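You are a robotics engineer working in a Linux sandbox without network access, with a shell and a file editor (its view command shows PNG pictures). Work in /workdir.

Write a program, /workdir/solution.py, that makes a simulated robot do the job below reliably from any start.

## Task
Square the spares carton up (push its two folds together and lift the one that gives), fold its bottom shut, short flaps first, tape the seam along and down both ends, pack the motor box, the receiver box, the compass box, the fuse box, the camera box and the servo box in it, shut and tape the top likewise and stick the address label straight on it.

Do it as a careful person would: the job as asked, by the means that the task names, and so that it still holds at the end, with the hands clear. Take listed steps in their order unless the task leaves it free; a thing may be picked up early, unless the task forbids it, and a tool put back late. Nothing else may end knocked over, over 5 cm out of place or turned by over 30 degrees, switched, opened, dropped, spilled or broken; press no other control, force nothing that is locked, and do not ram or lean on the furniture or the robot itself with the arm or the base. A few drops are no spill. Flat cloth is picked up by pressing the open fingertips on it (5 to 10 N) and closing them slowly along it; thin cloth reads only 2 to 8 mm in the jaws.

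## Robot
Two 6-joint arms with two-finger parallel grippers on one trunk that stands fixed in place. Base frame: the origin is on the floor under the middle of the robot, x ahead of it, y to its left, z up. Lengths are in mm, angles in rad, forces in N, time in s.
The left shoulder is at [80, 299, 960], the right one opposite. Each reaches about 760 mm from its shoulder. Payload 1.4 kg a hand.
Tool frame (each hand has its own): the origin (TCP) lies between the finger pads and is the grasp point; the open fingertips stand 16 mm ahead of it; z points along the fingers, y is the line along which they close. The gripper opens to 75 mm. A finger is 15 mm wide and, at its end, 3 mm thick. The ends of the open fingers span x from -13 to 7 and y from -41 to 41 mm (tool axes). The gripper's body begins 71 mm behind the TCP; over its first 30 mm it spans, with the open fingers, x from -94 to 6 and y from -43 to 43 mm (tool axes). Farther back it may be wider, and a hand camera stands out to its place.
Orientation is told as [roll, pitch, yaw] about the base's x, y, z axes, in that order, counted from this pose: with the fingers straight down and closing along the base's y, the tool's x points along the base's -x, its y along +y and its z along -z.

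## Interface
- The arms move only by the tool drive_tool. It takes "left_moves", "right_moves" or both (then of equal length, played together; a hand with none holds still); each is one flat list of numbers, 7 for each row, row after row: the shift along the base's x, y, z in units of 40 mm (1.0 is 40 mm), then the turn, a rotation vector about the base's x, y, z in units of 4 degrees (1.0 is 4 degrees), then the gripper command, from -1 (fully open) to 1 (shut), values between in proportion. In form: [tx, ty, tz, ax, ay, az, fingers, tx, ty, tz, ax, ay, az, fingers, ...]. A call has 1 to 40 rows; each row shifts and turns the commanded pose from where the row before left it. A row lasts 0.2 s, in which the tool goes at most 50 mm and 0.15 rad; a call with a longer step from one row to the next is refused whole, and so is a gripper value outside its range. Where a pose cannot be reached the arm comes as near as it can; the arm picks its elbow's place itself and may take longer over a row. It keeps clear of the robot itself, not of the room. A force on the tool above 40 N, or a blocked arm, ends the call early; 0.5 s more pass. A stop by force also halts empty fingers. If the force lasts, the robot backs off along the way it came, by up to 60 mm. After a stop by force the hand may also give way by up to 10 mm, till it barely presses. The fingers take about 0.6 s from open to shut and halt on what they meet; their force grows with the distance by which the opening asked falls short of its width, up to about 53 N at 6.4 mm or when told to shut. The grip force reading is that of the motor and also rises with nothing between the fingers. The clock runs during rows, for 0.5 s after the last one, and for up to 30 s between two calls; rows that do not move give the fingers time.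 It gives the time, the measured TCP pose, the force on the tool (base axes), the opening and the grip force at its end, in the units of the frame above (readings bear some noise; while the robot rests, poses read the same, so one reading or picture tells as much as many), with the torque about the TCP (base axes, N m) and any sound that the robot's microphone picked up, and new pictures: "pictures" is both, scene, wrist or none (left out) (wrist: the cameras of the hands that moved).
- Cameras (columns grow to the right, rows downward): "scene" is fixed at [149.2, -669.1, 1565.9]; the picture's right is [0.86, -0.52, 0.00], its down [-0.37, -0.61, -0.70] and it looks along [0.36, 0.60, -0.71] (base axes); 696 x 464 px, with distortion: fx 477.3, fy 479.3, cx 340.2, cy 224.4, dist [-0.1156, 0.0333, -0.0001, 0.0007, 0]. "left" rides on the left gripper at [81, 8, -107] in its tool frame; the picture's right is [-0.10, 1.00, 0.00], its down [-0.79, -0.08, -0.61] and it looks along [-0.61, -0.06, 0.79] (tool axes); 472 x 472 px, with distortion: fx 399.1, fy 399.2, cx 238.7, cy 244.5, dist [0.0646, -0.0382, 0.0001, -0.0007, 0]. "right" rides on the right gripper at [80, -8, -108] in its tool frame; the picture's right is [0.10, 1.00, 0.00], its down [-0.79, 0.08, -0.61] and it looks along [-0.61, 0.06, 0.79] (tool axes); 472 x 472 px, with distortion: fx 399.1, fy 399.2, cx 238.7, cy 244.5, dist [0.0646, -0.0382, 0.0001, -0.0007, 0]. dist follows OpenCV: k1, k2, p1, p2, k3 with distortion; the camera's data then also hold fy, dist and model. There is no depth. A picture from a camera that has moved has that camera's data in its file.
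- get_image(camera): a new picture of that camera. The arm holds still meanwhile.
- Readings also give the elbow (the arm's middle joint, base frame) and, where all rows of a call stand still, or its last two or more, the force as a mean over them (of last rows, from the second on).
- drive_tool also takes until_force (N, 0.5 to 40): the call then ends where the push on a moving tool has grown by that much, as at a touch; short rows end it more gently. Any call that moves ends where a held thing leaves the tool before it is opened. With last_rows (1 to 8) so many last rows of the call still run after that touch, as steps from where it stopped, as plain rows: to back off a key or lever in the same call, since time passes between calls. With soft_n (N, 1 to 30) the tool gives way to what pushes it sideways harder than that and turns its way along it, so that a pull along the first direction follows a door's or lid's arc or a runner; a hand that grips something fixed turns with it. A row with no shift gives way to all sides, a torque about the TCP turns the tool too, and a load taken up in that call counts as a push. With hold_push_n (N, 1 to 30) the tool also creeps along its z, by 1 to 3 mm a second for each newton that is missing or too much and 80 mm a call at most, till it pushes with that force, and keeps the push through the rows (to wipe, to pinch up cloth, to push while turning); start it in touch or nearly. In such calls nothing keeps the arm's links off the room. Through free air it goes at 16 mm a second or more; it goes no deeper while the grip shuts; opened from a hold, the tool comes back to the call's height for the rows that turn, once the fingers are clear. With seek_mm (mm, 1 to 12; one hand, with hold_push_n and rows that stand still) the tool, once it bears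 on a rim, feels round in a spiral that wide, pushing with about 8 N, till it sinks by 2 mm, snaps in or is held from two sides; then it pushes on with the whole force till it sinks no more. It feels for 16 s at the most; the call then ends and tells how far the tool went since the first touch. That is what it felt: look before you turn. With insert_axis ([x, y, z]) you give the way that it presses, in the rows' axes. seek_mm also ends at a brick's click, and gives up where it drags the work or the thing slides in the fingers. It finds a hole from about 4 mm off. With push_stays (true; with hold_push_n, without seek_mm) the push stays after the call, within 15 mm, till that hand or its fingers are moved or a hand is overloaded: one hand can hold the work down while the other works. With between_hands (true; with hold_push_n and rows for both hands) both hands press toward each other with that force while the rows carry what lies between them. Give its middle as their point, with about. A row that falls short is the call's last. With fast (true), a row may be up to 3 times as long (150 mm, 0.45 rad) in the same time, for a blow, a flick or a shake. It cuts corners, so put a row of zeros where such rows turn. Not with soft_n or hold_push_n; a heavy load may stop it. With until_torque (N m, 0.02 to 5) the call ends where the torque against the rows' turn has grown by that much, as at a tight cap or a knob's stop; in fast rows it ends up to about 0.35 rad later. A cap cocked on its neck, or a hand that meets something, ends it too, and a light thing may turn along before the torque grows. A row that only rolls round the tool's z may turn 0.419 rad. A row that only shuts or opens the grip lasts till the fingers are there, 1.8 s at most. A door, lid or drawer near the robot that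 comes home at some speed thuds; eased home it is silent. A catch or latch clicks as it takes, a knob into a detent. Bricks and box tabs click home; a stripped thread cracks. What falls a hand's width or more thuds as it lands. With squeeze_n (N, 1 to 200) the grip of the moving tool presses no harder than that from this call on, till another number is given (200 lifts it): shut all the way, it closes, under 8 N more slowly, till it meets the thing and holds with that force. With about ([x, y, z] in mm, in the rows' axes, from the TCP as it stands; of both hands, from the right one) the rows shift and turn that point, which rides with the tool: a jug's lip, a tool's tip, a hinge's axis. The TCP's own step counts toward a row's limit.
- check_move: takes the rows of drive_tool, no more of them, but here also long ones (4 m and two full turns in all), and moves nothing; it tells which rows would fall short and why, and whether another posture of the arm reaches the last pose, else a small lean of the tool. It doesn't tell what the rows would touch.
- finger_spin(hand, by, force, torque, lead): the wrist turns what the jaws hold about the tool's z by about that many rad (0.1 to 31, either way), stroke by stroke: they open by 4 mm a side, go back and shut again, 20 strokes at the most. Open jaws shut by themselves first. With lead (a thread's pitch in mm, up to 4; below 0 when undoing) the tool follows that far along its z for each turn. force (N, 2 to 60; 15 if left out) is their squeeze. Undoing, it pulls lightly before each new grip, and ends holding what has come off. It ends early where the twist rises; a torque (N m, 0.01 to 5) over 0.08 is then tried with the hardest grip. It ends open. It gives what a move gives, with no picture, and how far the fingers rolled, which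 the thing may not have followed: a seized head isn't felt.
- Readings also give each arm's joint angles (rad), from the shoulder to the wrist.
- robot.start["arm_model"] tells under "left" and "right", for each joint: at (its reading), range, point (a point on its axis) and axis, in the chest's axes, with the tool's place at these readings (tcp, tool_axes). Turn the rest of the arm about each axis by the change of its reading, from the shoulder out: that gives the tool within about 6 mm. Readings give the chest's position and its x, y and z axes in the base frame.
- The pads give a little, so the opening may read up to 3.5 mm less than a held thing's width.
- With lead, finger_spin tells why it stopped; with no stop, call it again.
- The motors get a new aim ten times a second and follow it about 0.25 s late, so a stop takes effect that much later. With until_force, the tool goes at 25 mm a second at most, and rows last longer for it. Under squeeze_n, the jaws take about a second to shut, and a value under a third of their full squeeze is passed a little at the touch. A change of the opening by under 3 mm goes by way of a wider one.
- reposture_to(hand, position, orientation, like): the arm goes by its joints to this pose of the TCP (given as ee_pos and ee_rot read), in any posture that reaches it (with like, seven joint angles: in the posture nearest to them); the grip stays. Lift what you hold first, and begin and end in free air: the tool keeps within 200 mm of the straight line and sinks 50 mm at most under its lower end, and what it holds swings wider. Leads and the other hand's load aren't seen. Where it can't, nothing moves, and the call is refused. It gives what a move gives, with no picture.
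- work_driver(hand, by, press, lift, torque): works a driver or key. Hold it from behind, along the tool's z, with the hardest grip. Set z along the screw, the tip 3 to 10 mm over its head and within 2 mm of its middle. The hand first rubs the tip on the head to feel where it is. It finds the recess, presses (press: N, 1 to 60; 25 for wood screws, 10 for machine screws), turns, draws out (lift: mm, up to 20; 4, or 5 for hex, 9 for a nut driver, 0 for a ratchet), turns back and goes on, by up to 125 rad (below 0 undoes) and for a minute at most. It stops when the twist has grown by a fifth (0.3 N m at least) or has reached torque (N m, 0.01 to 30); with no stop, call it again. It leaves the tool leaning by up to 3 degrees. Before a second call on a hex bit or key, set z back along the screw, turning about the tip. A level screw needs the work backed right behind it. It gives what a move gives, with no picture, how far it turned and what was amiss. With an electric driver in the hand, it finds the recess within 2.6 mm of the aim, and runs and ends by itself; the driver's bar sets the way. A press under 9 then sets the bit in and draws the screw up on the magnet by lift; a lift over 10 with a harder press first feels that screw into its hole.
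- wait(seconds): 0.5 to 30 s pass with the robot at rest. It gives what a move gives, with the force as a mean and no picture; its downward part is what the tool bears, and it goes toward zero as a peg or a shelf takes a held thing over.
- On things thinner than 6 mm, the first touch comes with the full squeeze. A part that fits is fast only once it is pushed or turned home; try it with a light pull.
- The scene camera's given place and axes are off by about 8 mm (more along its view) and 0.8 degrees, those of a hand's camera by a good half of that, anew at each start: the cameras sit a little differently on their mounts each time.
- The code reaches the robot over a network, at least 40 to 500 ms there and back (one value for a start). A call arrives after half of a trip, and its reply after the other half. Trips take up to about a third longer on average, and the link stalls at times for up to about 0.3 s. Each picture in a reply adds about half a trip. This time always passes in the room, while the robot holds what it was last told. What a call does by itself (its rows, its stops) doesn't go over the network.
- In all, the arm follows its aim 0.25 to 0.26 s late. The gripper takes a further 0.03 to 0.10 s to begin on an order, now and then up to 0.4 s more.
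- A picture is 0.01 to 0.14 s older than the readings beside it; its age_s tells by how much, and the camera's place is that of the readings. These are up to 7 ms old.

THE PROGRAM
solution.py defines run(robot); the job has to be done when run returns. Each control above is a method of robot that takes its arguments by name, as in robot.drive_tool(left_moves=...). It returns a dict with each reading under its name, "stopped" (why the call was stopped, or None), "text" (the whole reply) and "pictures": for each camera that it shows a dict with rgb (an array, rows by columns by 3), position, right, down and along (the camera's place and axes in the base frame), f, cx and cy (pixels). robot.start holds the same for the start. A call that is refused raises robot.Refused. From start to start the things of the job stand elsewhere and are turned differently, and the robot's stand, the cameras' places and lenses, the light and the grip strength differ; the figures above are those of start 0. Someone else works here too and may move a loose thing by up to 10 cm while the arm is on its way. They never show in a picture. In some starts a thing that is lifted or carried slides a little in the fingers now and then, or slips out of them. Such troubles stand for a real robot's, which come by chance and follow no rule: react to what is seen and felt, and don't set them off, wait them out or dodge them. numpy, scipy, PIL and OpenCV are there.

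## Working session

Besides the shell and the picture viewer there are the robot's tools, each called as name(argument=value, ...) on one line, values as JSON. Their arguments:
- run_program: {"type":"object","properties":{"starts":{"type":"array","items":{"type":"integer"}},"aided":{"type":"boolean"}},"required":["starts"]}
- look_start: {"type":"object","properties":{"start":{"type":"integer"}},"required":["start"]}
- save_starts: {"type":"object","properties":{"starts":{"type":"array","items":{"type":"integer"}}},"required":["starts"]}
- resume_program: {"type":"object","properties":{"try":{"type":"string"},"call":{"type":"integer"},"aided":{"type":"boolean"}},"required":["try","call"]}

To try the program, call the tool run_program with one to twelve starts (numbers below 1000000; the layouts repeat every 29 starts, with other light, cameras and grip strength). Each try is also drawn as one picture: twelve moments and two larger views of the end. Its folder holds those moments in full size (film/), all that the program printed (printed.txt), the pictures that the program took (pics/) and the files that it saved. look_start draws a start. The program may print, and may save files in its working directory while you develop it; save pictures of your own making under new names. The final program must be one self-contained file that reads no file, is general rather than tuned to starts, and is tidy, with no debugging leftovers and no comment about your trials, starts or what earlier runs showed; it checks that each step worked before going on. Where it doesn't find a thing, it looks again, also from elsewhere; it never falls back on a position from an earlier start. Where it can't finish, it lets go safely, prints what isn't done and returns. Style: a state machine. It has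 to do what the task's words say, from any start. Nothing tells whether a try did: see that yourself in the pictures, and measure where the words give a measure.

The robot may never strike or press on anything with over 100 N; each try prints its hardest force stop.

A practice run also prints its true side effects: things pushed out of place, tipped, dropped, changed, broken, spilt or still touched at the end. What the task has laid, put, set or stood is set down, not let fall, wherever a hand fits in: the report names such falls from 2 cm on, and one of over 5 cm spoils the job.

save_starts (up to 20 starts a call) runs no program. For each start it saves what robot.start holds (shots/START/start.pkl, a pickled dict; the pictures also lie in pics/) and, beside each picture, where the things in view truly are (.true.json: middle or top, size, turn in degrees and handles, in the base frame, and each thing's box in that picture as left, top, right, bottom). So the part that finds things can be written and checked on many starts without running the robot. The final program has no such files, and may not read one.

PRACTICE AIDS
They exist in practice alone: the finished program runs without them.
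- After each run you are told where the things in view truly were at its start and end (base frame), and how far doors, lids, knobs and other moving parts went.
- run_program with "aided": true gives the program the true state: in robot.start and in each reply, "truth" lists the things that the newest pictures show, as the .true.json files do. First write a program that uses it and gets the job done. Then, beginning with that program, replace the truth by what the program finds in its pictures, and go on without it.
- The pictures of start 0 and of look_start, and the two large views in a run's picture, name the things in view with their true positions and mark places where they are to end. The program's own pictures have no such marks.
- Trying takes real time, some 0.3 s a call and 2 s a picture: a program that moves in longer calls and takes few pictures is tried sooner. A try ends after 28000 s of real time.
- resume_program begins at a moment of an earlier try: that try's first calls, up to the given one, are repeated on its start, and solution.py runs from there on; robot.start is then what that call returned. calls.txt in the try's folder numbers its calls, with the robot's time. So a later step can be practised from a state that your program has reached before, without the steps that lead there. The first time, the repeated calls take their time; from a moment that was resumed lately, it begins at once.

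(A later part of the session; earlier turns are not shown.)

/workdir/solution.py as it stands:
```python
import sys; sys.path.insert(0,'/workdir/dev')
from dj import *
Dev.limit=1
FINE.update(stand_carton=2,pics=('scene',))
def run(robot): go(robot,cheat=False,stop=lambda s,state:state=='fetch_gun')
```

```bash
cd /workdir && cp dev/wrap.py solution.py && cat dev/wrap.py && wc -l src/*.py && cat dev/dj.py | head -120
```

```text
import sys; sys.path.insert(0,'/workdir/dev')
from dj import *
Dev.limit=3
def run(robot): go(robot,cheat=False)
   488 src/a_core.py
   168 src/b_things.py
   313 src/c_sight.py
   279 src/d_bench.py
   675 src/e_job.py
  1923 total
"""development wrapper round the job: logging, truth, snapshots, offline fake"""
import os; os.environ.setdefault('OMP_NUM_THREADS','1')
import sys,glob,pickle,time,builtins,traceback,types
sys.path[:0]=['/workdir/src','/workdir/dev']
from e_job import *
from see import truths
np.set_printoptions(precision=2, suppress=True, linewidth=200)
I=lambda v:'['+' '.join(f'{x+0:.0f}' for x in np.round(v)+0)+']'
PARTS=[('upper',4),('fore',9),('wrist',11),('tip',21),('finger',33),('fbase',41),('body',47),('motor',50),('rod',54),('cam',55),('load',999)]
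FINE={}
def key(r): return np.r_[r['clock'],r['left_ee_pos'],r['right_ee_pos']]
def show(t): return f"{t.name}{I(t.middle)}"+(f" D{t.seam:.0f} sh{t.shear:.0f} fl{I(t.flaps)}" if t.name=='carton' else f" y{bearing(t.axes[:,0]):.0f}")
class Spy:
    def __init__(s,robot,job): s.r=robot; s.job=job; s.start=robot.start; s.Refused=robot.Refused
    def __getattr__(s,k):
        def call(**a):
            r=getattr(s.r,k)(**a); s.job.n+=1; s.job.keep(r); return r
        return call
class Dev(Job):
    cheat=True; stop=None
    def __init__(s,robot):
        super().__init__(robot); s.robot=Spy(robot,s); s.n=0; s.truth={}; s.shift_=(np.zeros(3),np.eye(3)); s.clock=0; s.state='survey'; s.keep(robot.start)
        for v in s.surveyed: v.n=0
    def say(s,*a):
        with open('log.txt','a') as f: builtins.print(*a,file=f)
    def dump(s,x):
        with open('log.pkl','ab') as f: pickle.dump(x,f)
    def keep(s,r):
        for t in r.get('truth') or []: s.truth[t['name']]=dict(t,n=s.n)
        s.clock=r.get('clock',s.clock)
        s.dump(dict({k:v for k,v in r.items() if k!='pictures'},n=s.n,joints={h:a.joints for h,a in s.arms.items()},widths={h:a.width for h,a in s.arms.items()},forces={h:a.aim.force for h,a in s.arms.items()},weights={h:a.load.weight for h,a in s.arms.items()},pictures={c:{k:v for k,v in P.items() if k!='rgb'} for c,P in (r.get('pictures') or {}).items()}))
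        for c,P in (r.get('pictures') or {}).items(): cv2.imwrite(f'p{s.n:03d}_{c}.png',np.ascontiguousarray(P['rgb'][:,:,::-1]))
    def true(s,name,since):
        T=[t for t in s.truth.values() if t['n']>=since and {'feeder':'label'}.get(name,name) in t['name']]
        t=truths(T).get(name) if T else None
        if t is None: return
        p,R=s.shift_; t=replace(t,name=name,place=R@t.place+p,axes=R@t.axes)
        if name=='carton' and abs(t.axes[2,1])>.7:
            if t.axes[2,1]<0: t=replace(t,axes=t.axes*[1,-1,-1],shear=180-t.shear,flaps=t.flaps[[6,5,4,7,2,1,0,3]])
            if t.axes[:,0]@heading(100)>0: t=replace(t,axes=t.axes*[-1,1,-1],flaps=t.flaps[[2,3,0,1,6,7,4,5]])
        return t
    def miss(s,a,t):
        if t is None: return '?'
        per=360/len(a.likes()); o=f"d{I(a.middle-t.middle)}{wrap(bearing(a.axes[:,0])-bearing(t.axes[:,0]),per):+.0f}"
        if a.name=='carton': o+=f" true sh{t.shear:.0f} fl{I(t.flaps)}".replace('nan','.')+(f' TILT{np.degrees(np.arccos(abs(t.axes[2]).max())):.0f}' if abs(t.axes[2]).max()<.998 else '')
        return o
    def angles(s):
        o=[]
        for k,t in s.truth.items():
            if t['n']==s.n and 'now' in t:
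                if 'wall' in k: o.append(f"th={180-t['now'] if 'back' in k else t['now']:.0f}")
                elif abs(t['now'])>3 and abs(t['now']-90)>3: o.append(''.join(w[0] for w in k.split()[2:4])+f"={t['now']:.0f}")
        return ' '.join(sorted(set(o)))
    def view(s,c):
        v=super().view(c); v.n=s.n; return v
    def travel(s,**g):
        s.quiet=True
        try: super().travel(**g)
        finally: s.quiet=False
    quiet=False; mute=('park_gun','clear_boxes','centre_carton','stow_gun','return_gun')
    fine={}; pics=()
    def play(s,rows,**o):
        k=FINE.get(s.state)
        if not k or s.quiet or s.n<FINE.get('after',0) or FINE.get('side','left' if 'left' in rows[0] else 'right') not in rows[0]: return super().play(rows,**o)
        for i in range(0,len(rows),k):
            super().play(rows[i:i+k],**o); [s.view(c) for c in FINE.get('pics',())]
    def send(s,**a):
        r=super().send(**a); out=f"#{s.n}"
        for h,arm in s.arms.items():
            if h+'_moves' in a: out+=f" {h[0].upper()}{I(arm.reached())} e{I(arm.reached()-arm.aim.spot)} F{I(arm.force+arm.load.weight*Z)} w{arm.width:.0f}"
        ex=' '.join(l for l in r['text'].split('\n') if not l.startswith(('clock','left_','right_','chest','left joints','right joints','stops so far'))).replace('out of reach, approached as far as the arm can','')[:220]
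        if ex.strip() or not (s.quiet or s.state in s.mute): s.say('  '+out,s.angles(),'!! '+ex if ex.strip() else '')
        return r
    def take_stock(s):
        super().take_stock(); s.surveyed=[]
        P=[(t.middle,s.true(k,0).middle) for k,t in s.things.items() if k!='sheet' and s.true(k,0)]; A,B=np.array(P).transpose(1,0,2); a,b=[(Q-Q.mean(0))[:,:2]@[1,1j] for Q in (A,B)]
        R=about(2,np.angle((a*b.conj()).sum())); s.shift_=((A.mean(0)-R@B.mean(0))*[1,1,0],R)
        s.say(' stock',I(s.shift_[0]),show(s.things['sheet']),*[k[:3]+s.miss(t,s.true(k,0))[:16] for k,t in s.things.items() if k!='sheet'])
    def locate(s,views,guesses,*a,**k):
        s.dump(dict(locate=[v.n for v in views],guesses=guesses,things=dict(s.things),errors=s.sight.errors,true=s.true(guesses[0].name,views[0].n),state=s.state))
        LAST.clear(); f=super().locate(views,guesses,*a,**k); t=s.true(guesses[0].name,views[0].n)
        s.say(f' see{[v.n for v in views]}',show(f)+' '+s.miss(f,t) if f else 'NONE '+(show(t) if t else ''),f'sup{s.best.support:.2f}/{s.best.count}')
        if s.cheat and t and t.name=='carton' and (f is None or norm(f.place-t.place)>8 or abs(wrap(f.seam-t.seam))>4) and abs(t.axes[2]).max()>.99:
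            s.say(' !! CHEAT'); g=guesses[0]; f=s.things['carton']=replace(t,axes=g.slid(t.place,t.seam-g.seam).axes,flaps=np.where(np.isnan(t.flaps),g.flaps,t.flaps))
        return f
    def regard_hold(s,side,*v):
        LAST.clear(); name,g0=s.held[side].lay.name,s.held[side].grip; g=super().regard_hold(side,*v); T=[t for t in s.truth.values() if t['n']>=s.n-len(v)-1 and name in t['name']]; p,R=s.shift_
        s.say(f' hold#{s.n}',name,I(g.place-g0.place),I(np.degrees(turn_of(g.axes@g0.axes.T))),'d'+I(g.thing(name,s.arms[side].now()).middle-R@T[0]['centre']-p) if T else '?',f'sup{s.best.support:.2f}/{s.best.count}'); return g
    def enter(s,state):
        if s.stop and s.stop(s,state): return None
        s.state=state
        if state!='survey' and not s.__dict__.pop('resumed',0):
            r=s.robot.wait(seconds=.5); pickle.dump({k:v for k,v in vars(s).items() if k not in('robot','stop','cheat')},open(f'state{s.n}.pkl','wb')); np.save(f'state{s.n}.npy',key(r))
        s.say(f'== {state} #{s.n} t={s.clock:.0f}')
        return super().enter(state)
    limit=2
    def recover(s,state):
        s.say('!! TROUBLE',sys.exc_info()[1]); [s.view(c) for c in DOUBTS]
        if sum(s.failures.values())>=s.limit: return None
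        return super().recover(state)
    @property
    def best(s): return max(LAST,key=lambda f:(f.thing is s.things.get(f.thing.name),f.support))
LAST=[]; _fit=Sight.fit
def fit(s,*a,**k):
    r=_fit(s,*a,**k); LAST.append(r[0])
    if r[0].thing.name=='label' and a[1][0][1][2]: Dev.say(s,f' labelfit sup{r[0].support:.2f}/{r[0].count}',I(r[0].thing.place-a[1][0][0].place))
    return r
_sh=Sight.showing
def showing(s,t,v):
    r=_sh(s,t,v)
    if t.name in BOXES: Dev.say(s,f' showing {t.name} {r:.2f}')
    return r
Sight.showing=showing
Sight.fit=fit
def go(robot,stop=None,cheat=True,cls=Dev,state=None):
    j=cls(robot); j.stop=stop; j.cheat=cheat
    if robot.start['clock']>1:
        f=min(sorted(glob.glob('/workdir/runs/*/state*.npy'))[::-1],key=lambda f:norm(np.load(f)-key(robot.start))); vars(j).update(pickle.load(open(f[:-3]+'pkl','rb'))); j.resumed=1; j.heard=[]; j.say('resumed',f,norm(np.load(f)-key(robot.start)).round(1))
    state=state or j.state
    try:
```

```bash
cd /workdir && cat src/e_job.py | head -c 29000
```

```text
from d_bench import *  # build: skip


# ---------------------------------------------------------------- the job

FLAT_PLACE, WORK_PLACE, LYING_PLACE, PACK_PLACE, LABEL_PLACE = np.array([(435, -15, 0), (440, -25, 0), (460, 30, 0), (440, 45, 0), (435, 40, 0)])
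SEAM = 125.0
WATCH = mirrored('right', 280, 290, 960, -55, 42, -10)
WORK_ZONES = [block((435, 0, TABLE), (470, 500, 400)), block((425, 0, TABLE), (230, 590, 400))]
BOX_LINE = 310.0
AGAIN_FROM = {'open_carton': 'square_carton', 'fetch_gun': 'retrieve_gun', 'tape_seam': 'retrieve_gun', 'stick_label': 'peel_label'}
# Each box's place in the carton (along the seam, away from the robot, over the floor), where it is gripped and how the hand leans.
SLOTS = {'compass': (-32, 26, 0, 9, 11, 4), 'servo': (25, 26, 0, -10, 2, 4), 'fuse': (-30, -32, 0, 11, 11, -4),
         'receiver': (28, -32, 0, -12, 2, -4), 'camera': (0, 26, 27, 0, 5, 4), 'motor': (0, -31, 24, 0, 5, -6)}


def table_of(x, xs, rows):
    return [np.interp(x, xs, column) for column in zip(*rows)]


def gun_grip(lean, at, camera):
    return Grip(vec(at, 33, -5), frame(swing(-Z, X, lean), camera), 22)


CARRYING_GRIP, TAPING_GRIP = gun_grip(22, -195, -X), gun_grip(7, -184, X)
GUN_GRIPS = [(CARRYING_GRIP, 0), (TAPING_GRIP, 14), (gun_grip(42, -200, -X), 16), (gun_grip(-20, -195, X), 16)]


def box_grips(name):
    """Grips from above on a box, with their drawbacks; the more the hand leans, the farther it reaches."""
    size, grips = BOXES[name][0], []
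    for quarter, lean, skew in product((0, 1), (0, 15, 30, 42, 47, 50, 53, 56), (0, -14, 14)):
        ahead = heading(90 * quarter + skew)
        place = -ahead * np.interp(lean, (0, 42, 53), (0, 7, size[quarter] / 2 - 2)) + max(size[2] - 4 - lean / 10, 22, lean - 37 + size[2] / 2) * Z
        if size[1 - quarter] < 52 or not skew:
            drawback = lean / 15 + max(lean - 42, 0) / 3 + abs(skew) / 3 + size[1 - quarter] / 5
            grips.append((Grip(place, frame(swing(-Z, ahead, lean), -ahead), size[1 - quarter]), drawback))
    return grips


def slot(carton, name):
    """A box in its place in the carton."""
    along, away, height = SLOTS[name][:3]
    top, seam, far = carton.lid()
    return Thing(name, top + along * seam + away * far + (height - 96) * Z, np.column_stack([seam, -far, Z]))


def packing_grip(name):
    size, (offset, lean, aside) = BOXES[name][0], SLOTS[name][3:]
    return Grip(vec(offset + 3, 0, size[2]), frame(swing(-Z, -X, lean), X), size[1])


def least_roll(carton):
    """The roll from which the left hand can turn the carton by a quarter; at 90 its fingers are side by side."""
    return np.interp(carton.seam, (103, 124), (28, 64 if carton.lying else 50))


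def flap_aim(carton, wall, angle, axes, press=0.0, radius=64.0, aside=0.0):
    """The fingertips on the outer face (pressing below zero: the inner face) of a wall's upper flap."""
    middle, out, _, height = carton.wall(wall)
    hinge, face = middle + CARD / 2 * out + height * Z + aside, swing(out, Z, angle) * (-1 if press < 0 else 1)
    return Aim.touching(hinge + radius * swing(Z, -out, angle) + 2 * face, face, axes, abs(press))


class Job(Bench):
    """The state machine: each state does one step, checks it and names the next state."""

    def __init__(self, robot):
        super().__init__(robot)
        self.visits, self.failures = Counter(), Counter()
        self.end = 'bottom'
        self.packed = []
        self.spread = False
        self.gun_home = self.gun_park = self.front = self.label_skew = None

    def run(self, state='survey'):
        while state:
            try:
                state = self.enter(state)
            except (Trouble, self.robot.Refused) as trouble:
                print(f'{state}: {trouble}')
                state = self.recover(state)

    def enter(self, state):
        self.visits[state, self.end] += 1
        if self.visits[state, self.end] > 24:
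            raise Trouble('no headway')
        return getattr(self, state)()

    def recover(self, state):
        """Lets go safely after a step has failed, and names the state from which to try it again, if any."""
        self.failures[state, self.end] += 1
        carton = self.things.get('carton')
        if carton:
            self.guesses = self.guesses or [carton]
            self.things['carton'] = carton if carton.lying else carton.folded(long=0)
        with suppress(Trouble, self.robot.Refused):
            self.move(**{side: arm.now().opened(arm.aim.opening) for side, arm in self.arms.items()})
        for _ in range(3):
            for step, side in product((self.note_slip, self.back_off, self.put_back, self.rest), reversed(SIDE)):
                with suppress(Trouble, self.robot.Refused):
                    step(side)
            if not self.held:
                break
        if not self.held and self.failures[state, self.end] <= (8 if state in ('clear_boxes', 'pack') else 4):
            return AGAIN_FROM.get(state, state)
        print(f'Not done: {state.replace("_", " ")} (at the {self.end} of the carton) and all that follows it.')

    def note_slip(self, side):
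        """What has slipped out of a hand is taken to lie under it."""
        if side in self.held and not self.holds(side):
            arm, hold = self.arms[side], self.held.pop(side)
            lost = hold.grip.thing(hold.lay.name, arm.now())
            arm.load = Load()
            self.things[lost.name] = hold.lay.slid(lost.middle, bearing(lost.axes[:, 0]) - bearing(hold.lay.axes[:, 0]))

    def back_off(self, side):
        """Draws a hand straight out of wherever it has got to; the tape gun goes far enough to tear its tape."""
        arm = self.arms[side]
        now = replace(arm.now(), opening=arm.aim.opening if side in self.held else max(arm.aim.opening, min(arm.width + 8, 75)))
        rises = (130, 170) if arm.load.weight > 2 else (10, 30, 80, 130, 170)
        aims = [arm.eased(now.backed(back).shifted(rise * Z)) for back, rise in product((0, 20, 50, 90, 130), rises)]
        slack = [self.slack(side, [now.toward(aim, share) for share in np.arange(1, 7) / 6], self.obstacles(), True) for aim in aims]
        worth = [np.minimum(room, 0).mean() + min(room[-1], 70) / 4 - norm(aim.place - now.place) / 30 for room, aim in zip(slack, aims)]
        self.move(speed=80, rest=1, **{side: [now, aims[np.argmax(worth)]]})
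        self.home_in(side)

    def put_back(self, side):
        if side in self.held:
            self.put(side, self.held[side].lay)

    # ------------------------------------------------------------ making room

    def survey(self):
        self.look_round((0, 15, -15)[self.failures['survey', self.end] % 3])
        self.take_stock()
        self.gun_home = self.things['gun']
        self.front = min(b.corners()[:, 0].min() + 25 * (name == 'carton') for name in ('carton', 'gun', *BOXES) for b in self.things[name].blocks)
        return 'park_gun'

    def parking(self):
        """A pose for the tape gun that is out of the way, and in which it can be taken with either grip."""
        gun, blocks = self.gun_home, self.obstacles('gun')
        tried = []
        for x, y, degrees in self.random.uniform((self.front + 40, -520, -130), (600, -300, 130), (2500, 3)):
            goal = gun.slid((x, y), degrees)
            middles, radii = goal.balls()
            room = min(*((b.distance(middles) - radii).min() for b in (*WORK_ZONES, *self.things['feeder'].blocks[:1])),
                       middles[:-3, 0].min() - self.front, middles[:-3, 1].min() + 580)
            if room > 0:
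                tried.append((goal, room))
        if not tried:
            raise Trouble('no room for the tape gun')
        slack = [self.slack('right', [grip.on(goal, 75).shifted(rise * Z) for goal, _ in tried], blocks + more) for rise in (0, 30)
                 for grip, more in [(CARRYING_GRIP, []), (TAPING_GRIP, standing(WORK_PLACE, SEAM, 0).blocks[:8])]]
        worth = [min(room / 2, ease, 18) + min(room, 80) / 20 - norm(turn_of(goal.axes @ gun.axes.T)) for (goal, room), ease in zip(tried, np.min(slack, 0))]
        return tried[np.argmax(worth)][0]

    def bring_gun(self, goal):
        """Lays the tape gun down in a pose, till it is seen to lie so."""
        for _ in range(4):
            if 'right' in self.held:
                self.put('right', goal)
            gun = self.find('right', 'gun', [self.view('right'), self.view('scene')])
            if norm(gun.middle - goal.middle) < 15 and norm(turn_of(gun.axes @ goal.axes.T)) < rad(7):
                return
            grips = [(grip, drawback) for grip, drawback in GUN_GRIPS if not drawback or self.best_grip('right', goal, [(grip, 0)])[0] > 3]
            self.pick('right', 'gun', grips)
        raise Trouble('the tape gun does not stay in its place')

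    def park_gun(self):
        self.gun_park = self.parking()
        self.bring_gun(self.gun_park)
        return 'clear_boxes'

    def free_spot(self, name, grip):
        """A pose for the held box that is out of the way, and from which it can be packed."""
        blocks = self.obstacles() + self.overhangs()
        others = np.array([thing.place for thing in self.things.values()])
        spots = self.random.uniform((max(self.front + 40, 280), BOX_LINE + 5, TABLE), (590, 530, TABLE), (1200, 3))
        room = np.minimum(norm(spots[:, None] - others, axis=-1).min(1) - 78, np.min([b.distance(spots) for b in blocks], 0) - 48)
        goals = [Thing(name, spot, about(2, self.random.uniform(0, 7))) for spot in spots[room > 0]]
        if not goals:
            raise Trouble(f'no room for the {name} box')
        room = np.minimum(room[room > 0], self.slack('left', [grip.on(goal, 75) for goal in goals], blocks))
        blocks += standing(PACK_PLACE, SEAM, 90).blocks
        later = np.max([self.slack('left', [packing_grip(name).on(goal.slid(goal.place, degrees), 75) for goal in goals], blocks)
                        for degrees in (0, 180)], 0)
        edge = [norm(goal.place[:2] - (410, 380)) for goal in goals]
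        return goals[np.argmax(3 * np.minimum(room, 8) + np.minimum(room, 18) / 2 + np.clip(later, 0, 15) + np.divide(edge, 50))]

    def restage(self, name):
        """Moves a box out of the way, to where it is easy to take; or first the neighbour that hems it in."""
        def free(box):
            return self.best_grip('left', self.things[box], box_grips(box))[0] > 2

        if not free(name):
            place = self.find('left', name).middle
            near = sorted((norm(self.things[other].middle - place), other) for other in BOXES if other in self.things)
            name = next((other for gap, other in near if gap < 190 and free(other)), name)
        self.pick('left', name, box_grips(name))
        self.put('left', self.free_spot(name, self.held['left'].grip))

    def clear_boxes(self):
        in_way = [name for name in BOXES if self.things[name].place[1] < BOX_LINE]
        if not in_way:
            self.expect(self.things['carton'])
            return 'centre_carton'
        self.restage(min(in_way, key=lambda name: norm(self.things[name].place - self.left.chain.foot)))
        return 'clear_boxes'

    def centre_carton(self):
        """Slides the flat carton under two fingertips till it lies straight between the arms."""
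        carton = self.find_carton()
        angle = wrap(-90 - bearing(carton.axes[:, 0]))
        if norm((FLAT_PLACE - carton.place)[:2]) < 20 and abs(angle) < 7:
            return 'open_carton'
        angle = np.clip(angle, -60, 60)
        limit = min(self.things['sheet'].at(0, y, 0)[0] for y in (-210, 210)) - 20
        poses = [carton]
        for share, turned in [(0.5, 0), (1, 0.2), (1, 0.4), (1, 0.6), (1, 0.8), (1, 1)]:
            pose = carton.slid(carton.place + share * (FLAT_PLACE - carton.place), turned * angle)
            poses.append(pose.slid(pose.place - X * max(0, *(b.corners()[:, 0].max() - limit for b in pose.blocks)), 0))
        ways = {}
        for side, arm in self.arms.items():
            local = (100 * SIDE[side] * heading(90 - angle / 2) + np.clip(390 - carton.place[0], 0, 60) * heading(-angle / 2) + 4 * Z) @ carton.axes
            spots = [pose.at(*local) for pose in poses]
            aims = [arm.eased(Aim.touching(spot, Z, pointing(bearing(spot - arm.chain.foot), 62)), margin=0.25) for spot in spots]
            pulls = [2 * (b - a) / max(norm(b - a), 8) for a, b in zip(spots[:1] + spots, spots)]
            ways[side] = [aims[0].shifted(10 * Z), aims[0].pushing(-Z).gently(), *(aim.pushing(pull - 4.5 * Z) for aim, pull in zip(aims, pulls)), aims[-1], aims[-1].shifted(40 * Z)]
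        self.travel(**{side: way[0].shifted(30 * Z) for side, way in ways.items()})
        self.expect(poses[-1], poses[3], carton)
        self.move(speed=70, **ways)
        return 'centre_carton'

    # ------------------------------------------------------------ squaring

    def beside_fold(self, along, height, tilt, force=(0, 0, 0), ahead=0.0):
        """Fingertips by the lying carton, measured from the middle of the wall that it lies on; they point rightward by `tilt`."""
        carton = self.things['carton']
        u, v, _ = carton.axes.T
        spot = vec(*carton.wall('front')[0][:2], TABLE + height) + along * u
        return Aim.at(spot, frame(swing(-Z, u, tilt) + ahead * v, -v), 0, force, vec(0, 0, 16))

    def sheared(self, shear):
        carton = self.things['carton']
        u, _, w = carton.axes.T
        return replace(carton, place=carton.wall('front')[0] + 80 * swing(u, w, shear), shear=shear)

    def open_carton(self):
        """Pushes the two folds together and lifts the left one, which breaks the creases."""
        u = self.things['carton'].axes[:, 0]

        def pinch(angle, press, gap=0.0, height=0.0, rock=0.0):
            along, rise = 110 - 220 * cos(rad(angle)), 220 * sin(rad(angle))
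            line, down = unit((270 - along) * u - rise * Z), -2 * Z * (height == 0)
            return (self.beside_fold(along - 2 - gap, rise + height, max(25, 5 + 0.45 * angle) - rock, press * line + down * (angle == 0)),
                    self.beside_fold(273 + gap, height, min(5, 50 - 0.85 * angle), down - press * (line @ u) * u))

        def follow(speed, *steps):
            self.move(speed=speed, **dict(zip(SIDE, map(list, zip(*(pinch(*step) for step in steps))))))

        self.travel(**dict(zip(SIDE, pinch(0, 0, 18, 20))))
        self.expect(*(self.sheared(shear) for shear in (15, FLAT_SHEAR, 40)))
        follow(25, (0, 0, 14, 1), (0, 0, 14), (0, 0))
        follow(70, (0, 18), (8, 18))
        for more in (0, 3, 5):
            follow(70, (10, 25 + more), (10, 25 + more, 0, 0, 17), (13, 24 + more), (18, 18 + more), (24, 13 + more), (30, 10 + more), (38, 7.5))
            if norm(self.left.reached() - self.right.reached()) < 375:
                break
            follow(70, (25, 5), (12, 10))
        else:
            follow(60, (0, 8), (0, 0))
            raise Trouble('the folds do not give')
        follow(80, (48, 6), (60, 4.5), (75, 3.5), (90, 3), (90, 0), (75, 0), (60, 0), (45, 0), (30, 0), (22, 0), (22, 0, 40, 25))
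        return 'square_carton'

    def square_carton(self):
        """Stands the end walls up and folds them well past square, so that they spring back to square."""
        carton = self.find_carton()
        if carton.shear < 7:
            return 'centre_carton'
        if carton.shear > 70:
            return 'stand_carton'
        u = carton.axes[:, 0]

        def astride(angle, push=0.0, press=0.0, off=0.0):
            """One fingertip on the right wall and one on or over the top, with the fold between them."""
            fold = 110 * X + 3 * Z + 160 * swing(X, Z, angle) + (4 + off) * swing(X, Z, angle / 2)
            tilt = np.interp(angle, (75, 100, 136), (35, 27, 19))
            tip = fold - 23 * swing(X, Z, max(angle, 55)) + 25 * swing(-X, Z, tilt)
            return self.beside_fold(tip[0], tip[2], -tilt, push * swing(u, Z, angle + 90) - press * Z, 0.6).opened(50)

        stop = self.beside_fold(-116, 1, 42, -2 * Z)
        self.travel(left=stop.backed(35).shifted(-8 * u), right=astride(carton.shear, off=55))
        self.expect(*(self.sheared(shear) for shear in (85, 55, 20)))
        self.move(speed=70, left=[stop.shifted(6 * Z - 10 * u), stop.gently()], right=[astride(carton.shear, off=20), astride(carton.shear)])
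        self.move(speed=70, right=[astride(angle, *table_of(angle, (75, 104), [(3, 0), (1.5, 9)])) for angle in np.linspace(carton.shear + 5, 104, 9)])
        self.move(left=[stop.shifted(-5 * u), stop.backed(90), self.left.eased(stop.backed(200))])
        self.move(speed=18, rest=5, right=[astride(112, 0.5, 7.5), astride(120, 0, 6.5), astride(128, 0, 6.5), astride(136, 0, 8)])
        self.move(speed=70, right=[*(astride(angle) for angle in (136, 123, 110)), astride(90, off=10), astride(85, off=60)])
        return 'square_carton'

    # ------------------------------------------------------------ turning the carton

    def clamp(self, side, carton, roll, press, gap=0.0):
        """A hand on an end wall. The right one's shut fingers are a pivot; the left one's open fingers keep the carton square and roll it."""
        out = SIDE[side] * heading(carton.seam)
        spot = carton.place + (113 + gap) * out + max(TABLE + 64 - carton.place[2], 0) / 2 * Z
        if side == 'right':
            course, dip = table_of(carton.seam, (55, 90, 125), [(15, 31), (28, 20), (40, 22)])
            return self.roomy(side, Aim.touching(spot, out, pointing(carton.seam - course, dip, 60), press), carton.blocks)
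        aside, leans = swing(heading(carton.seam - 90), -Z, roll), np.arange(12, 50, 2)
        aims = [Aim.at(spot + 8 * sin(rad(lean)) * out, frame(swing(-out, aside, lean), aside), 64, -press * out) for lean in leans]
        room = [self.left.room(aim, carton.blocks).item() for aim in aims]
        return aims[np.argmax(np.minimum(room, 14) + 2 * np.minimum(room, 6) - abs(leans - 26) / 3)]

    def carry(self, way, outcomes):
        """Takes the carton between the hands through a way of poses, each paired with the left hand's roll."""
        self.travel(**{side: self.clamp(side, *way[0], 0, 20 + abs(way[0][0].shear - 90) / 2) for side in SIDE})
        self.home_in(*SIDE)
        self.expect(*outcomes)
        self.move(speed=50, **{side: [self.clamp(side, *way[0], press) for press in (0, 7.5)] for side in SIDE})
        for steps in (way[1:2], way[2:]):
            if abs(norm(self.left.reached() - self.right.reached()) - 228) > 22:
                raise Trouble('the carton is not between the fingertips')
            self.move(speed=70, rest=1, **{side: [self.clamp(side, *step, 7.5) for step in steps] for side in SIDE})
        self.move(speed=50, **{side: [self.clamp(side, *way[-1], 0, gap) for gap in (0, 22)] for side in SIDE})

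    def tumble(self, carton, goal):
        """Lifts the carton, rolls it by a quarter turn away from the robot and sets it down as the goal."""
        roll = least_roll(carton)
        way = [(carton, roll)]
        for share, lift in [(0, 15), (0.25, 15), (0.5, 15), (0.75, 15), (1, 15), (1, -2)]:
            pose = replace(carton, shear=90.0).slid(carton.place + share * (goal.place - carton.place), share * (goal.seam - carton.seam))
            way.append((pose.rolled(90 * share).lifted(lift), roll + 90 * share))
        self.carry(way, [goal, carton.slid(goal.place, goal.seam - carton.seam), carton])

    def stand_carton(self):
        """Stands the lying carton up: at first on its top flaps, later on its taped bottom."""
        if not self.find_carton().lying:
            return 'fold_short_flaps' if self.end == 'bottom' else 'spread_flaps'
        seam, place, lower = (92, WORK_PLACE, 0) if self.end == 'bottom' else (SEAM - 3, PACK_PLACE, 90)
        self.tumble(self.shift(LYING_PLACE, seam, 60), standing(place, SEAM + 1, lower))
        return 'stand_carton'

    def lay_carton(self):
        """Lays the carton on its side, the open top toward the robot."""
        carton = self.find_carton()
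        if carton.lying:
            self.end, self.spread = 'top', False
            return 'stand_carton'
        self.tumble(carton, carton.slid(LYING_PLACE, SEAM - 3 - carton.seam).rolled(90).lifted(0))
        return 'lay_carton'

    def shift(self, place, seam, within=18.0):
        """Takes the carton to a place and squares it, unless it is near enough."""
        for _ in range(3):
            carton = self.find_carton()
            goal = replace(carton, shear=90.0).slid(place, seam - carton.seam)
            if norm(goal.place - carton.place) < within and max(abs(seam - carton.seam), abs(carton.shear - 90)) < within / 3:
                return carton
            poses = carton, goal.slid((carton.place + goal.place) / 2, (carton.seam - seam) / 2).lifted(12), goal.lifted(2)
            room = {roll: min(self.left.room(self.clamp('left', pose, roll, press, gap), pose.blocks).item()
                              for pose in poses[::2] for press, gap in [(7.5, 0), (0, 22)]) for roll in range(15, 136, 15)}
            roll = max(room, key=lambda roll: min(room[roll], 8) - abs(roll - 90) / 15)
            self.carry([(pose, roll) for pose in poses], [goal, carton])
        raise Trouble('the carton does not go to its place')

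    # ------------------------------------------------------------ folding

    def spread_flaps(self):
        """Bends the short flaps outward, so that the hand has room in the carton."""
        carton = self.shift(PACK_PLACE, SEAM, 24)
        axes = {'left': pointing(carton.seam - 180, 68), 'right': pointing(carton.seam - 90, 55)}

        def on_flap(side, angle, press=0.01):
            return flap_aim(carton, side, -angle, axes[side], -press, 62)

        self.travel(**{side: on_flap(side, -22).shifted(50 * Z) for side in SIDE})
        self.expect(carton.folded(short=-55), carton.folded(short=-25), carton)
        self.spread = True
        self.move(speed=70, **{side: [on_flap(side, -22), on_flap(side, -5)] + [
            on_flap(side, angle, np.interp(angle, (0, 40, 75, 100), (3, 7, 5.5, 4))) for angle in range(10, 116, 15)] for side in SIDE})
        self.move(**{side: [on_flap(side, angle) for angle in (115, 90, 65, 40, 15)] + [on_flap(side, 0).shifted(45 * Z)] for side in SIDE})
        return 'pack'

    def fold_short_flaps(self):
        """Folds both short flaps right down into the carton, so that they spring back no farther than level."""
        askew = abs(self.find_carton().shear - 90) > 9
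        carton = self.shift(WORK_PLACE if self.end == 'bottom' else PACK_PLACE, SEAM, 70 if askew else 27)
        _, seam, far = carton.lid()
        leans = {'left': [(42, 22, -10), (45, 22, -10), (57, 0, 3), (36, -1, 3), (12, -2, 4), (0, 0, 0)],
                 'right': [(40, 40, 26), (36, 38, 26), (48, 13, 20), (40, 7, 12), (11, 1, 4), (0, 8, 0)]}
        starts = {side: carton.flaps[FLAPS.index((side, 1))] for side in SIDE}

        def on_flap(side, angle, pressing=1.0):
            out = SIDE[side] * seam
            lean, aside, spin = table_of(angle, (-40, 0, 90, 128, 165, 178), leans[side])
            press = np.interp(angle - starts[side], (0, 25, 50, 75, 100, 130), (0, 1.5, 3, 3.5, 3.5, 3.4) if self.spread else (0, 6.5, 7.5, 5.8, 4, 3.4))
            axes = frame(swing(swing(-Z, -out, lean), far, aside), out) @ about(2, rad(spin))
            squared = replace(carton, shear=np.interp(angle, (0, 80), (carton.shear, 90)))
            return self.arms[side].eased(flap_aim(squared, side, angle, axes, pressing * press), 20, 0.02)

        self.travel(**{side: arm.eased(on_flap(side, starts[side]).shifted(30 * SIDE[side] * seam)) for side, arm in self.arms.items()})
        self.home_in(*SIDE)
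        self.expect(replace(carton.folded(short=92), shear=90.0), carton.folded(short=45), carton)
        self.move(speed=60, **{side: [on_flap(side, angle) for angle in np.linspace(starts[side], 128, 14)] for side in SIDE})
        short = 0
        for side, arm in self.arms.items():
            self.move(speed=50, rest=2, **{side: [on_flap(side, angle) for angle in (140, 152, 165, 176)]})
            short = max(short, (arm.aim.spot - arm.reached()) @ seam * SIDE[side])
            self.move(speed=80, **{side: [on_flap(side, angle) for angle in (165, 152, 140, 128)]})
        self.move(**{side: [on_flap(side, angle, 0) for angle in np.linspace(128, 25, 8)] for side in SIDE})
        self.spread = True
        if short > 16:
            raise Trouble('a short flap does not go down')
        return 'fold_long_flaps'

    def fold_long_flaps(self):
        """Folds both long flaps down; then the left hand holds them with a finger on each."""
        carton = self.shift(WORK_PLACE, SEAM + 9, 13)
        top, seam, far = carton.lid()
        walls = {'left': 'front', 'right': 'back'}

        def on_flap(side, angle):
            course, dip, roll = table_of(angle, (0, 90), {'left': [(-50, 26, -50), (0, 52, -23)], 'right': [(111, 27, -68), (112, 41, -78)]}[side])
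            press = np.interp(angle, (0, 15, 30, 50, 70, 90), (0, 7.3, 10.4, 8.8, 8.3, 9.5))
            aim = flap_aim(carton, walls[side], angle, pointing(carton.seam - 180 + course, dip, roll), press, 62, 18 * SIDE[side] * seam)
            against_twist = 0.35 * max(aim.force @ far, 0) * seam
            return self.arms[side].eased(aim.pushing(aim.force + against_twist), 20)

        starts = {side: carton.flaps[FLAPS.index((wall, 1))] for side, wall in walls.items()}
        ways = {side: [on_flap(side, angle) for angle in np.linspace(starts[side], 90, 10)] for side in SIDE}
        self.travel(**{side: on_flap(side, starts[side] - 14).shifted(0 * Z) for side in SIDE})
        self.home_in(*SIDE)
        self.expect(*(carton.folded(long=angles) for angles in (90, 50, 15, (50, 15), (15, 50))))
        last, first = sorted(SIDE, key=starts.get)
        if starts[last] < min(15, starts[first] - 25):
            ways[first].append(ways[first][-1].pushing(-14 * Z))
            self.move(speed=50, **{first: ways[first], last: [ways[last][0].pushing(aim.force * (-0.5, -0.5, 0)) for aim in ways[first]]})
            ways[first] = [ways[first][-1].pushing(aim.force * (-0.6, -0.6, 0) - 14 * Z) for aim in ways[last]]
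        self.move(speed=50, rest=1, **ways)
        for press in (11.5, 13.5, None):
            if max(arm.reached()[2] for arm in self.arms.values()) < top[2] + 5:
                break
            if press is None:
                raise Trouble('a long flap does not go down')
            self.move(speed=50, rest=1, **{side: way[-1].pushing(-press * Z) for side, way in ways.items()})
        pressing, beyond = self.left.aim, np.clip((self.left.reached() - top) @ far, 12, 40)
        openings = np.linspace(0, beyond + 26, 6)[[1, 2, 3, 4, 5, 5]]
        self.play([{'left': Aim.touching(pressing.spot, Z, pressing.axes, 7.5, opening)} for opening in openings])
        self.move(left=Aim.touching(top + 19 * seam + (beyond / 2 - 13) * far + 2 * Z, Z, pointing(carton.seam - 180, 52), 17, openings[-1]))
        self.move(right=[self.right.aim.shifted(0 * Z), self.right.aim.shifted(40 * Z - 50 * far)])
        if (abs((self.left.reached() - self.left.aim.spot) @ np.c_[far, Z]) > (16, 11)).any():
            raise Trouble('the long flaps do not lie flat')
        return 'fetch_gun'

    # ------------------------------------------------------------ taping

    def fetch_gun(self):
        carton, views = self.things['carton'], [self.view('left')]
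        for attempt in range(3):
            views = [self.gaze('right', carton.place, 320, afresh=attempt > 0), *views]
            if self.locate([*views, self.view('scene')], [carton]):
                break
        else:
            raise Trouble('the carton does not look shut')
        self.expect(self.things['carton'], self.things['carton'].folded(long=50))
        self.pick('right', 'gun', [(TAPING_GRIP, 0)])
        if norm(turn_of(self.held['right'].grip.axes @ TAPING_GRIP.axes.T)) > rad(10):
            self.put('right', self.gun_park)
            return 'fetch_gun'
        return 'tape_seam'

    def tape_seam(self):
        """Rolls the tape up the right end, along the seam and down the left end, and cuts it by tilting the gun."""
        top, seam, far = self.things['carton'].lid()
        hold = self.held['right']

        def roller(along, height, pitch=108, push=0.0, press=0.0):
            ahead = swing(-seam, -Z, pitch)
            gun = Thing('gun', top + along * seam + height * Z, np.column_stack([ahead, np.cross(ahead, far), -far]))
            return hold.grip.on(gun, 0, push * seam - press * Z)

        def on_top(along, press=6.0):
            return roller(along, 14, np.interp(along, (-100, -45, 30, 100), (110, 115, 88, 60)), press=press)

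        def over_edge(along):
            return [roller(-129, 30), roller(along + 7, 32), roller(along, 22), on_top(along, 0), on_top(along)]

      
```

```bash
cd /workdir && cat src/e_job.py | tail -c +29001
```

```text
  def follow(*way, speed=50):
            """The left hand, which holds the carton down, also takes up most of the roller's push."""
            holding = self.left.aim
            self.move(speed=speed, right=list(way), left=[holding.pushing(holding.force * Z - aim.force * (0.6, 0.6, 0)) for aim in way])

        def sticks(way):
            """Tape is heard to rip off the roll only while it sticks without a gap."""
            self.heard = []
            follow(*way)
            if 'snap' in self.heard:
                raise Trouble('the tape has torn')
            return 'rip' in self.heard

        def roll(*way, back_to):
            if not sticks(list(way)) and not sticks([*back_to, way[-1]]):
                raise Trouble('the tape does not stick')
            if norm(self.right.reached() - way[-1].spot) > 25:
                raise Trouble('the roller is off its way')

        self.travel(right=roller(-152, 25))
        for height in (-41, -37, -44):
            self.regard_hold('right', 'left')
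            self.move(speed=60, rest=1, right=[roller(-152, -20), roller(-138, height)])
            self.home_in('right')
            if sticks([roller(-126, height), roller(-126, height, push=5)]):
                break
            follow(roller(-145, height))
            self.move(speed=80, rest=2, right=roller(-152, 25))
        else:
            raise Trouble('the tape does not stick')
        roll(roller(-126, -7, push=5), back_to=[roller(-126, -38, push=7)])
        roll(roller(-128, -7), *over_edge(-101), back_to=over_edge(-105))
        roll(on_top(-72), back_to=[on_top(-100, 8)])
        roll(on_top(-44), back_to=[on_top(-90, 8)])
        corner = Aim.touching(top + 58 * seam + 59 * far + 2 * Z, Z, pointing(-85, 20, -17), 17)
        self.move(left=[self.left.aim.shifted(0 * Z), self.left.aim.shifted(25 * Z + 15 * seam), corner.shifted(25 * Z), corner.shifted(0 * Z), corner])
        for along in (5, 54, 103):
            roll(on_top(along), back_to=[on_top(along - 49, 8), on_top(along - 90, 8)])
        roll(on_top(103, 0), roller(137, 17, 52), roller(138, -9, 38), roller(126, -10, 37, -5), back_to=[roller(126, -3, 37, -4)])
        if self.right.reached()[2] > top[2] - 1:
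            follow(roller(146, 0, 38), roller(146, -10, 38), roller(126, -10, 37, -5))
        roll(roller(126, -27, 37, -5), back_to=[roller(126, -12, 37, -6)])
        follow(roller(126, -43, 37, -5))
        for pitch in (52, 62, 72, 82):
            if 'snap' not in self.heard:
                follow(roller(126, -43, pitch, -4))
        with suppress(Trouble):
            follow(self.right.aim.shifted(0 * Z), self.right.aim.shifted(14 * seam), roller(138, 45, 70), speed=120)
        if self.heard[-1] != 'snap':
            raise Trouble('the tape is not cut')
        self.move(left=[corner.shifted(0 * Z), corner.shifted(35 * Z + 40 * far)])
        return 'stow_gun'

    def retrieve_gun(self):
        self.bring_gun(self.gun_park)
        return 'fold_long_flaps'

    def stow_gun(self):
        self.bring_gun(self.gun_park)
        return 'lay_carton' if self.end == 'bottom' else 'turn_for_label'

    # ------------------------------------------------------------ packing

    def pack(self):
        """Puts the next box in its place: four side by side and two on top, all clear of the short flaps' swing."""
        name = next((name for name in SLOTS if name not in self.packed), None)
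        if not name:
            self.expect(self.things['carton'])
            return 'fold_short_flaps'
        arm, grip = self.left, packing_grip(name)
        self.shift(PACK_PLACE, SEAM, 33)
        self.travel(right=WATCH)
        if self.best_grip('left', self.things[name], [(grip, 0)])[0] < 4:
            self.restage(name)
            return 'pack'
        self.pick('left', name, [(grip, 0)])
        for _ in range(3):
            goal = slot(self.things['carton'], name)
            aim = grip.on(goal.varied(vec(0, 0, 0, -SLOTS[name][5], 0, 0)))
            aside = 14 * goal.axes[:, 0] * (SLOTS[name][0] > 0)
            way = [arm.eased(aim.shifted(aside + height * Z)) for height in np.linspace(TABLE + 190 - goal.place[2], 42, 4)]
            self.travel(left=way[0])
            if self.carton_stays():
                break
        else:
            raise Trouble('the carton does not stay in its place')
        aim = aim.shifted(goal.middle - self.regard_hold('left').thing(name, aim).middle)
        if norm(aim.spot - goal.place) > 13:
            raise Trouble(f'the {name} box sits badly in the jaws')
        self.move(rest=1, left=way[1:])
        self.home_in('left')
        self.move(speed=40, left=[aim.shifted(aside + 33 * Z), aim.shifted(aside + 10 * Z), aim.shifted(8 * Z)])
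        if arm.reached()[2] > aim.spot[2] + 20:
            raise Trouble(f'the {name} box does not go down')
        self.move(speed=40, left=aim.shifted(-2 * Z))
        self.things[name] = goal
        self.release('left', grip.width + 8)
        self.move(rest=1, left=[step.opened(grip.width + 8) for step in (aim.shifted(26 * Z), *way[-2::-1])])
        if self.sight.showing(goal, self.view('left')) < 0.1 and self.sight.showing(goal, self.gaze('left', goal.middle, 330, (75, 88))) < 0:
            raise Trouble(f'the {name} box does not show in its place')
        self.packed.append(self.things.pop(name).name)
        return 'pack'

    # ------------------------------------------------------------ labelling

    def label_pinch(self, skew):
        """The fingers above and below the label's overhanging end, askew to its length and dipped as little as the trunk allows; and that dip."""
        feeder = self.things['feeder']
        for dip in range(10, 56, 2):
            pinch = Aim.at(feeder.at(-47, -skew / 6, 0), pointing(bearing(feeder.axes[:, 0]) + skew, dip, 90), 28, point=vec(-3, 0, 8))
            if min(self.right.room(pinch.backed(back), self.gun_home.blocks) for back in (0, 24)) > 6:
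                break
        return pinch, dip

    def turn_for_label(self):
        """Turns the carton to suit the way in which the right hand can best take the label."""
        self.label_skew = min(range(-30, 11, 5), key=lambda skew: max(self.label_pinch(skew)[1], 16) + abs(skew) / 4)
        self.shift(LABEL_PLACE, 92 - self.label_skew)
        return 'return_gun'

    def return_gun(self):
        self.bring_gun(self.gun_home)
        return 'peel_label'

    def peel_label(self):
        feeder, arm = self.find('right', 'feeder'), self.right
        pinch, _ = self.label_pinch(self.label_skew)
        self.travel(right=arm.eased(pinch.backed(40)))
        self.move(speed=50, right=pinch.backed(24))
        self.home_in('right')
        self.move(speed=40, right=pinch)
        with suppress(Trouble):
            self.play([{'right': pinch.opened(opening)} for opening in (20, 12, 8, 4, 0)])
        self.fingers('right', 0)
        self.move(speed=40, right=[arm.eased(arm.aim.shifted(rise * Z - back * feeder.axes[:, 0]), margin=0.05)
                                   for back, rise in [(12, 3), (30, 14), (35, 45), (35, 110)]])
        return 'stick_label'

    def stick_label(self):
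        """Holds the label just over its place, pins it with the left hand, lets it go and rubs it down."""
        carton, arm, skew = self.things['carton'], self.right, self.label_skew
        top, seam, far = carton.lid()
        goal = Thing('label', top + 2 * Z - 30 * far - 25 * seam, np.column_stack([seam, -far, Z]))
        flat = Aim.at(goal.at(-47, -skew / 6, 0), pointing(carton.seam + skew, 0, 90), point=vec(-3, 0, 8))
        grip = Grip.of(goal, flat, 0)
        aim = Aim.at(flat.spot + 9 * Z, pointing(carton.seam + skew, 11, 90), point=flat.point)
        arm.load = grip.load('label')
        self.travel(right=aim.shifted(60 * Z))
        self.home_in('right')
        views = [self.gaze('left', goal.place + 50 * Z, 220, (50, 80)), self.view('scene')]
        finding, = self.sight.fit(views, [(grip.thing('label', arm.now()), vec(8, 8, 8, 6, 12, 8))], [carton], (28, 18, 12, 8, 5, 3))
        if finding.support < 0.4:
            raise Trouble('the label is not in the fingers')
        spin = turn(Z * rad(wrap(bearing(goal.axes[:, 1]) - bearing(finding.thing.axes[:, 1]))))
        reach = spin @ (finding.thing.place - arm.reached())
        aim = Aim.at(goal.place + 9 * Z - norm(reach) * heading(bearing(reach)), spin @ aim.axes, point=aim.point)
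        self.move(speed=35, right=[aim.shifted(45 * Z), aim])
        arm.load = Load()

        def rub(along, across, press=4.0):
            return Aim.touching(goal.at(along, across, 0), Z, pointing(-65, 55, -20), press)

        self.travel(left=rub(15, 0).shifted(35 * Z))
        self.move(speed=50, rest=1, left=[rub(15, 0, 0), rub(15, 0)])
        self.fingers('right', 10)
        self.move(speed=35, right=[arm.aim.backed(15), arm.eased(arm.aim.backed(50))])
        self.rest('right')
        self.move(speed=60, left=[rub(*spot) for spot in [(48, 0), (48, 29), (15, 15), (0, 29), (-48, 29), (-15, 10), (-48, 0), (-15, -10),
                                                          (-48, -29), (0, -29), (15, -15), (48, -29), (48, -29, 0)]])
        self.move(left=self.left.aim.shifted(40 * Z))
        self.things['label'] = goal
        return 'retire'

    def retire(self):
        """Makes sure that the label lies straight on the carton, and takes the hands clear."""
        goal = self.things['label']
        label = self.locate([self.gaze('left', goal.place, 260, (50, 80)), self.view('scene')], [goal], (0, 40), 0.5)
        self.rest(*SIDE)
        if not label or abs(wrap(bearing(label.axes[:, 0]) - bearing(goal.axes[:, 0]))) > 8:
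            print('Not done: the label is not seen to lie straight on the carton.')


def run(robot):
    Job(robot).run()
```

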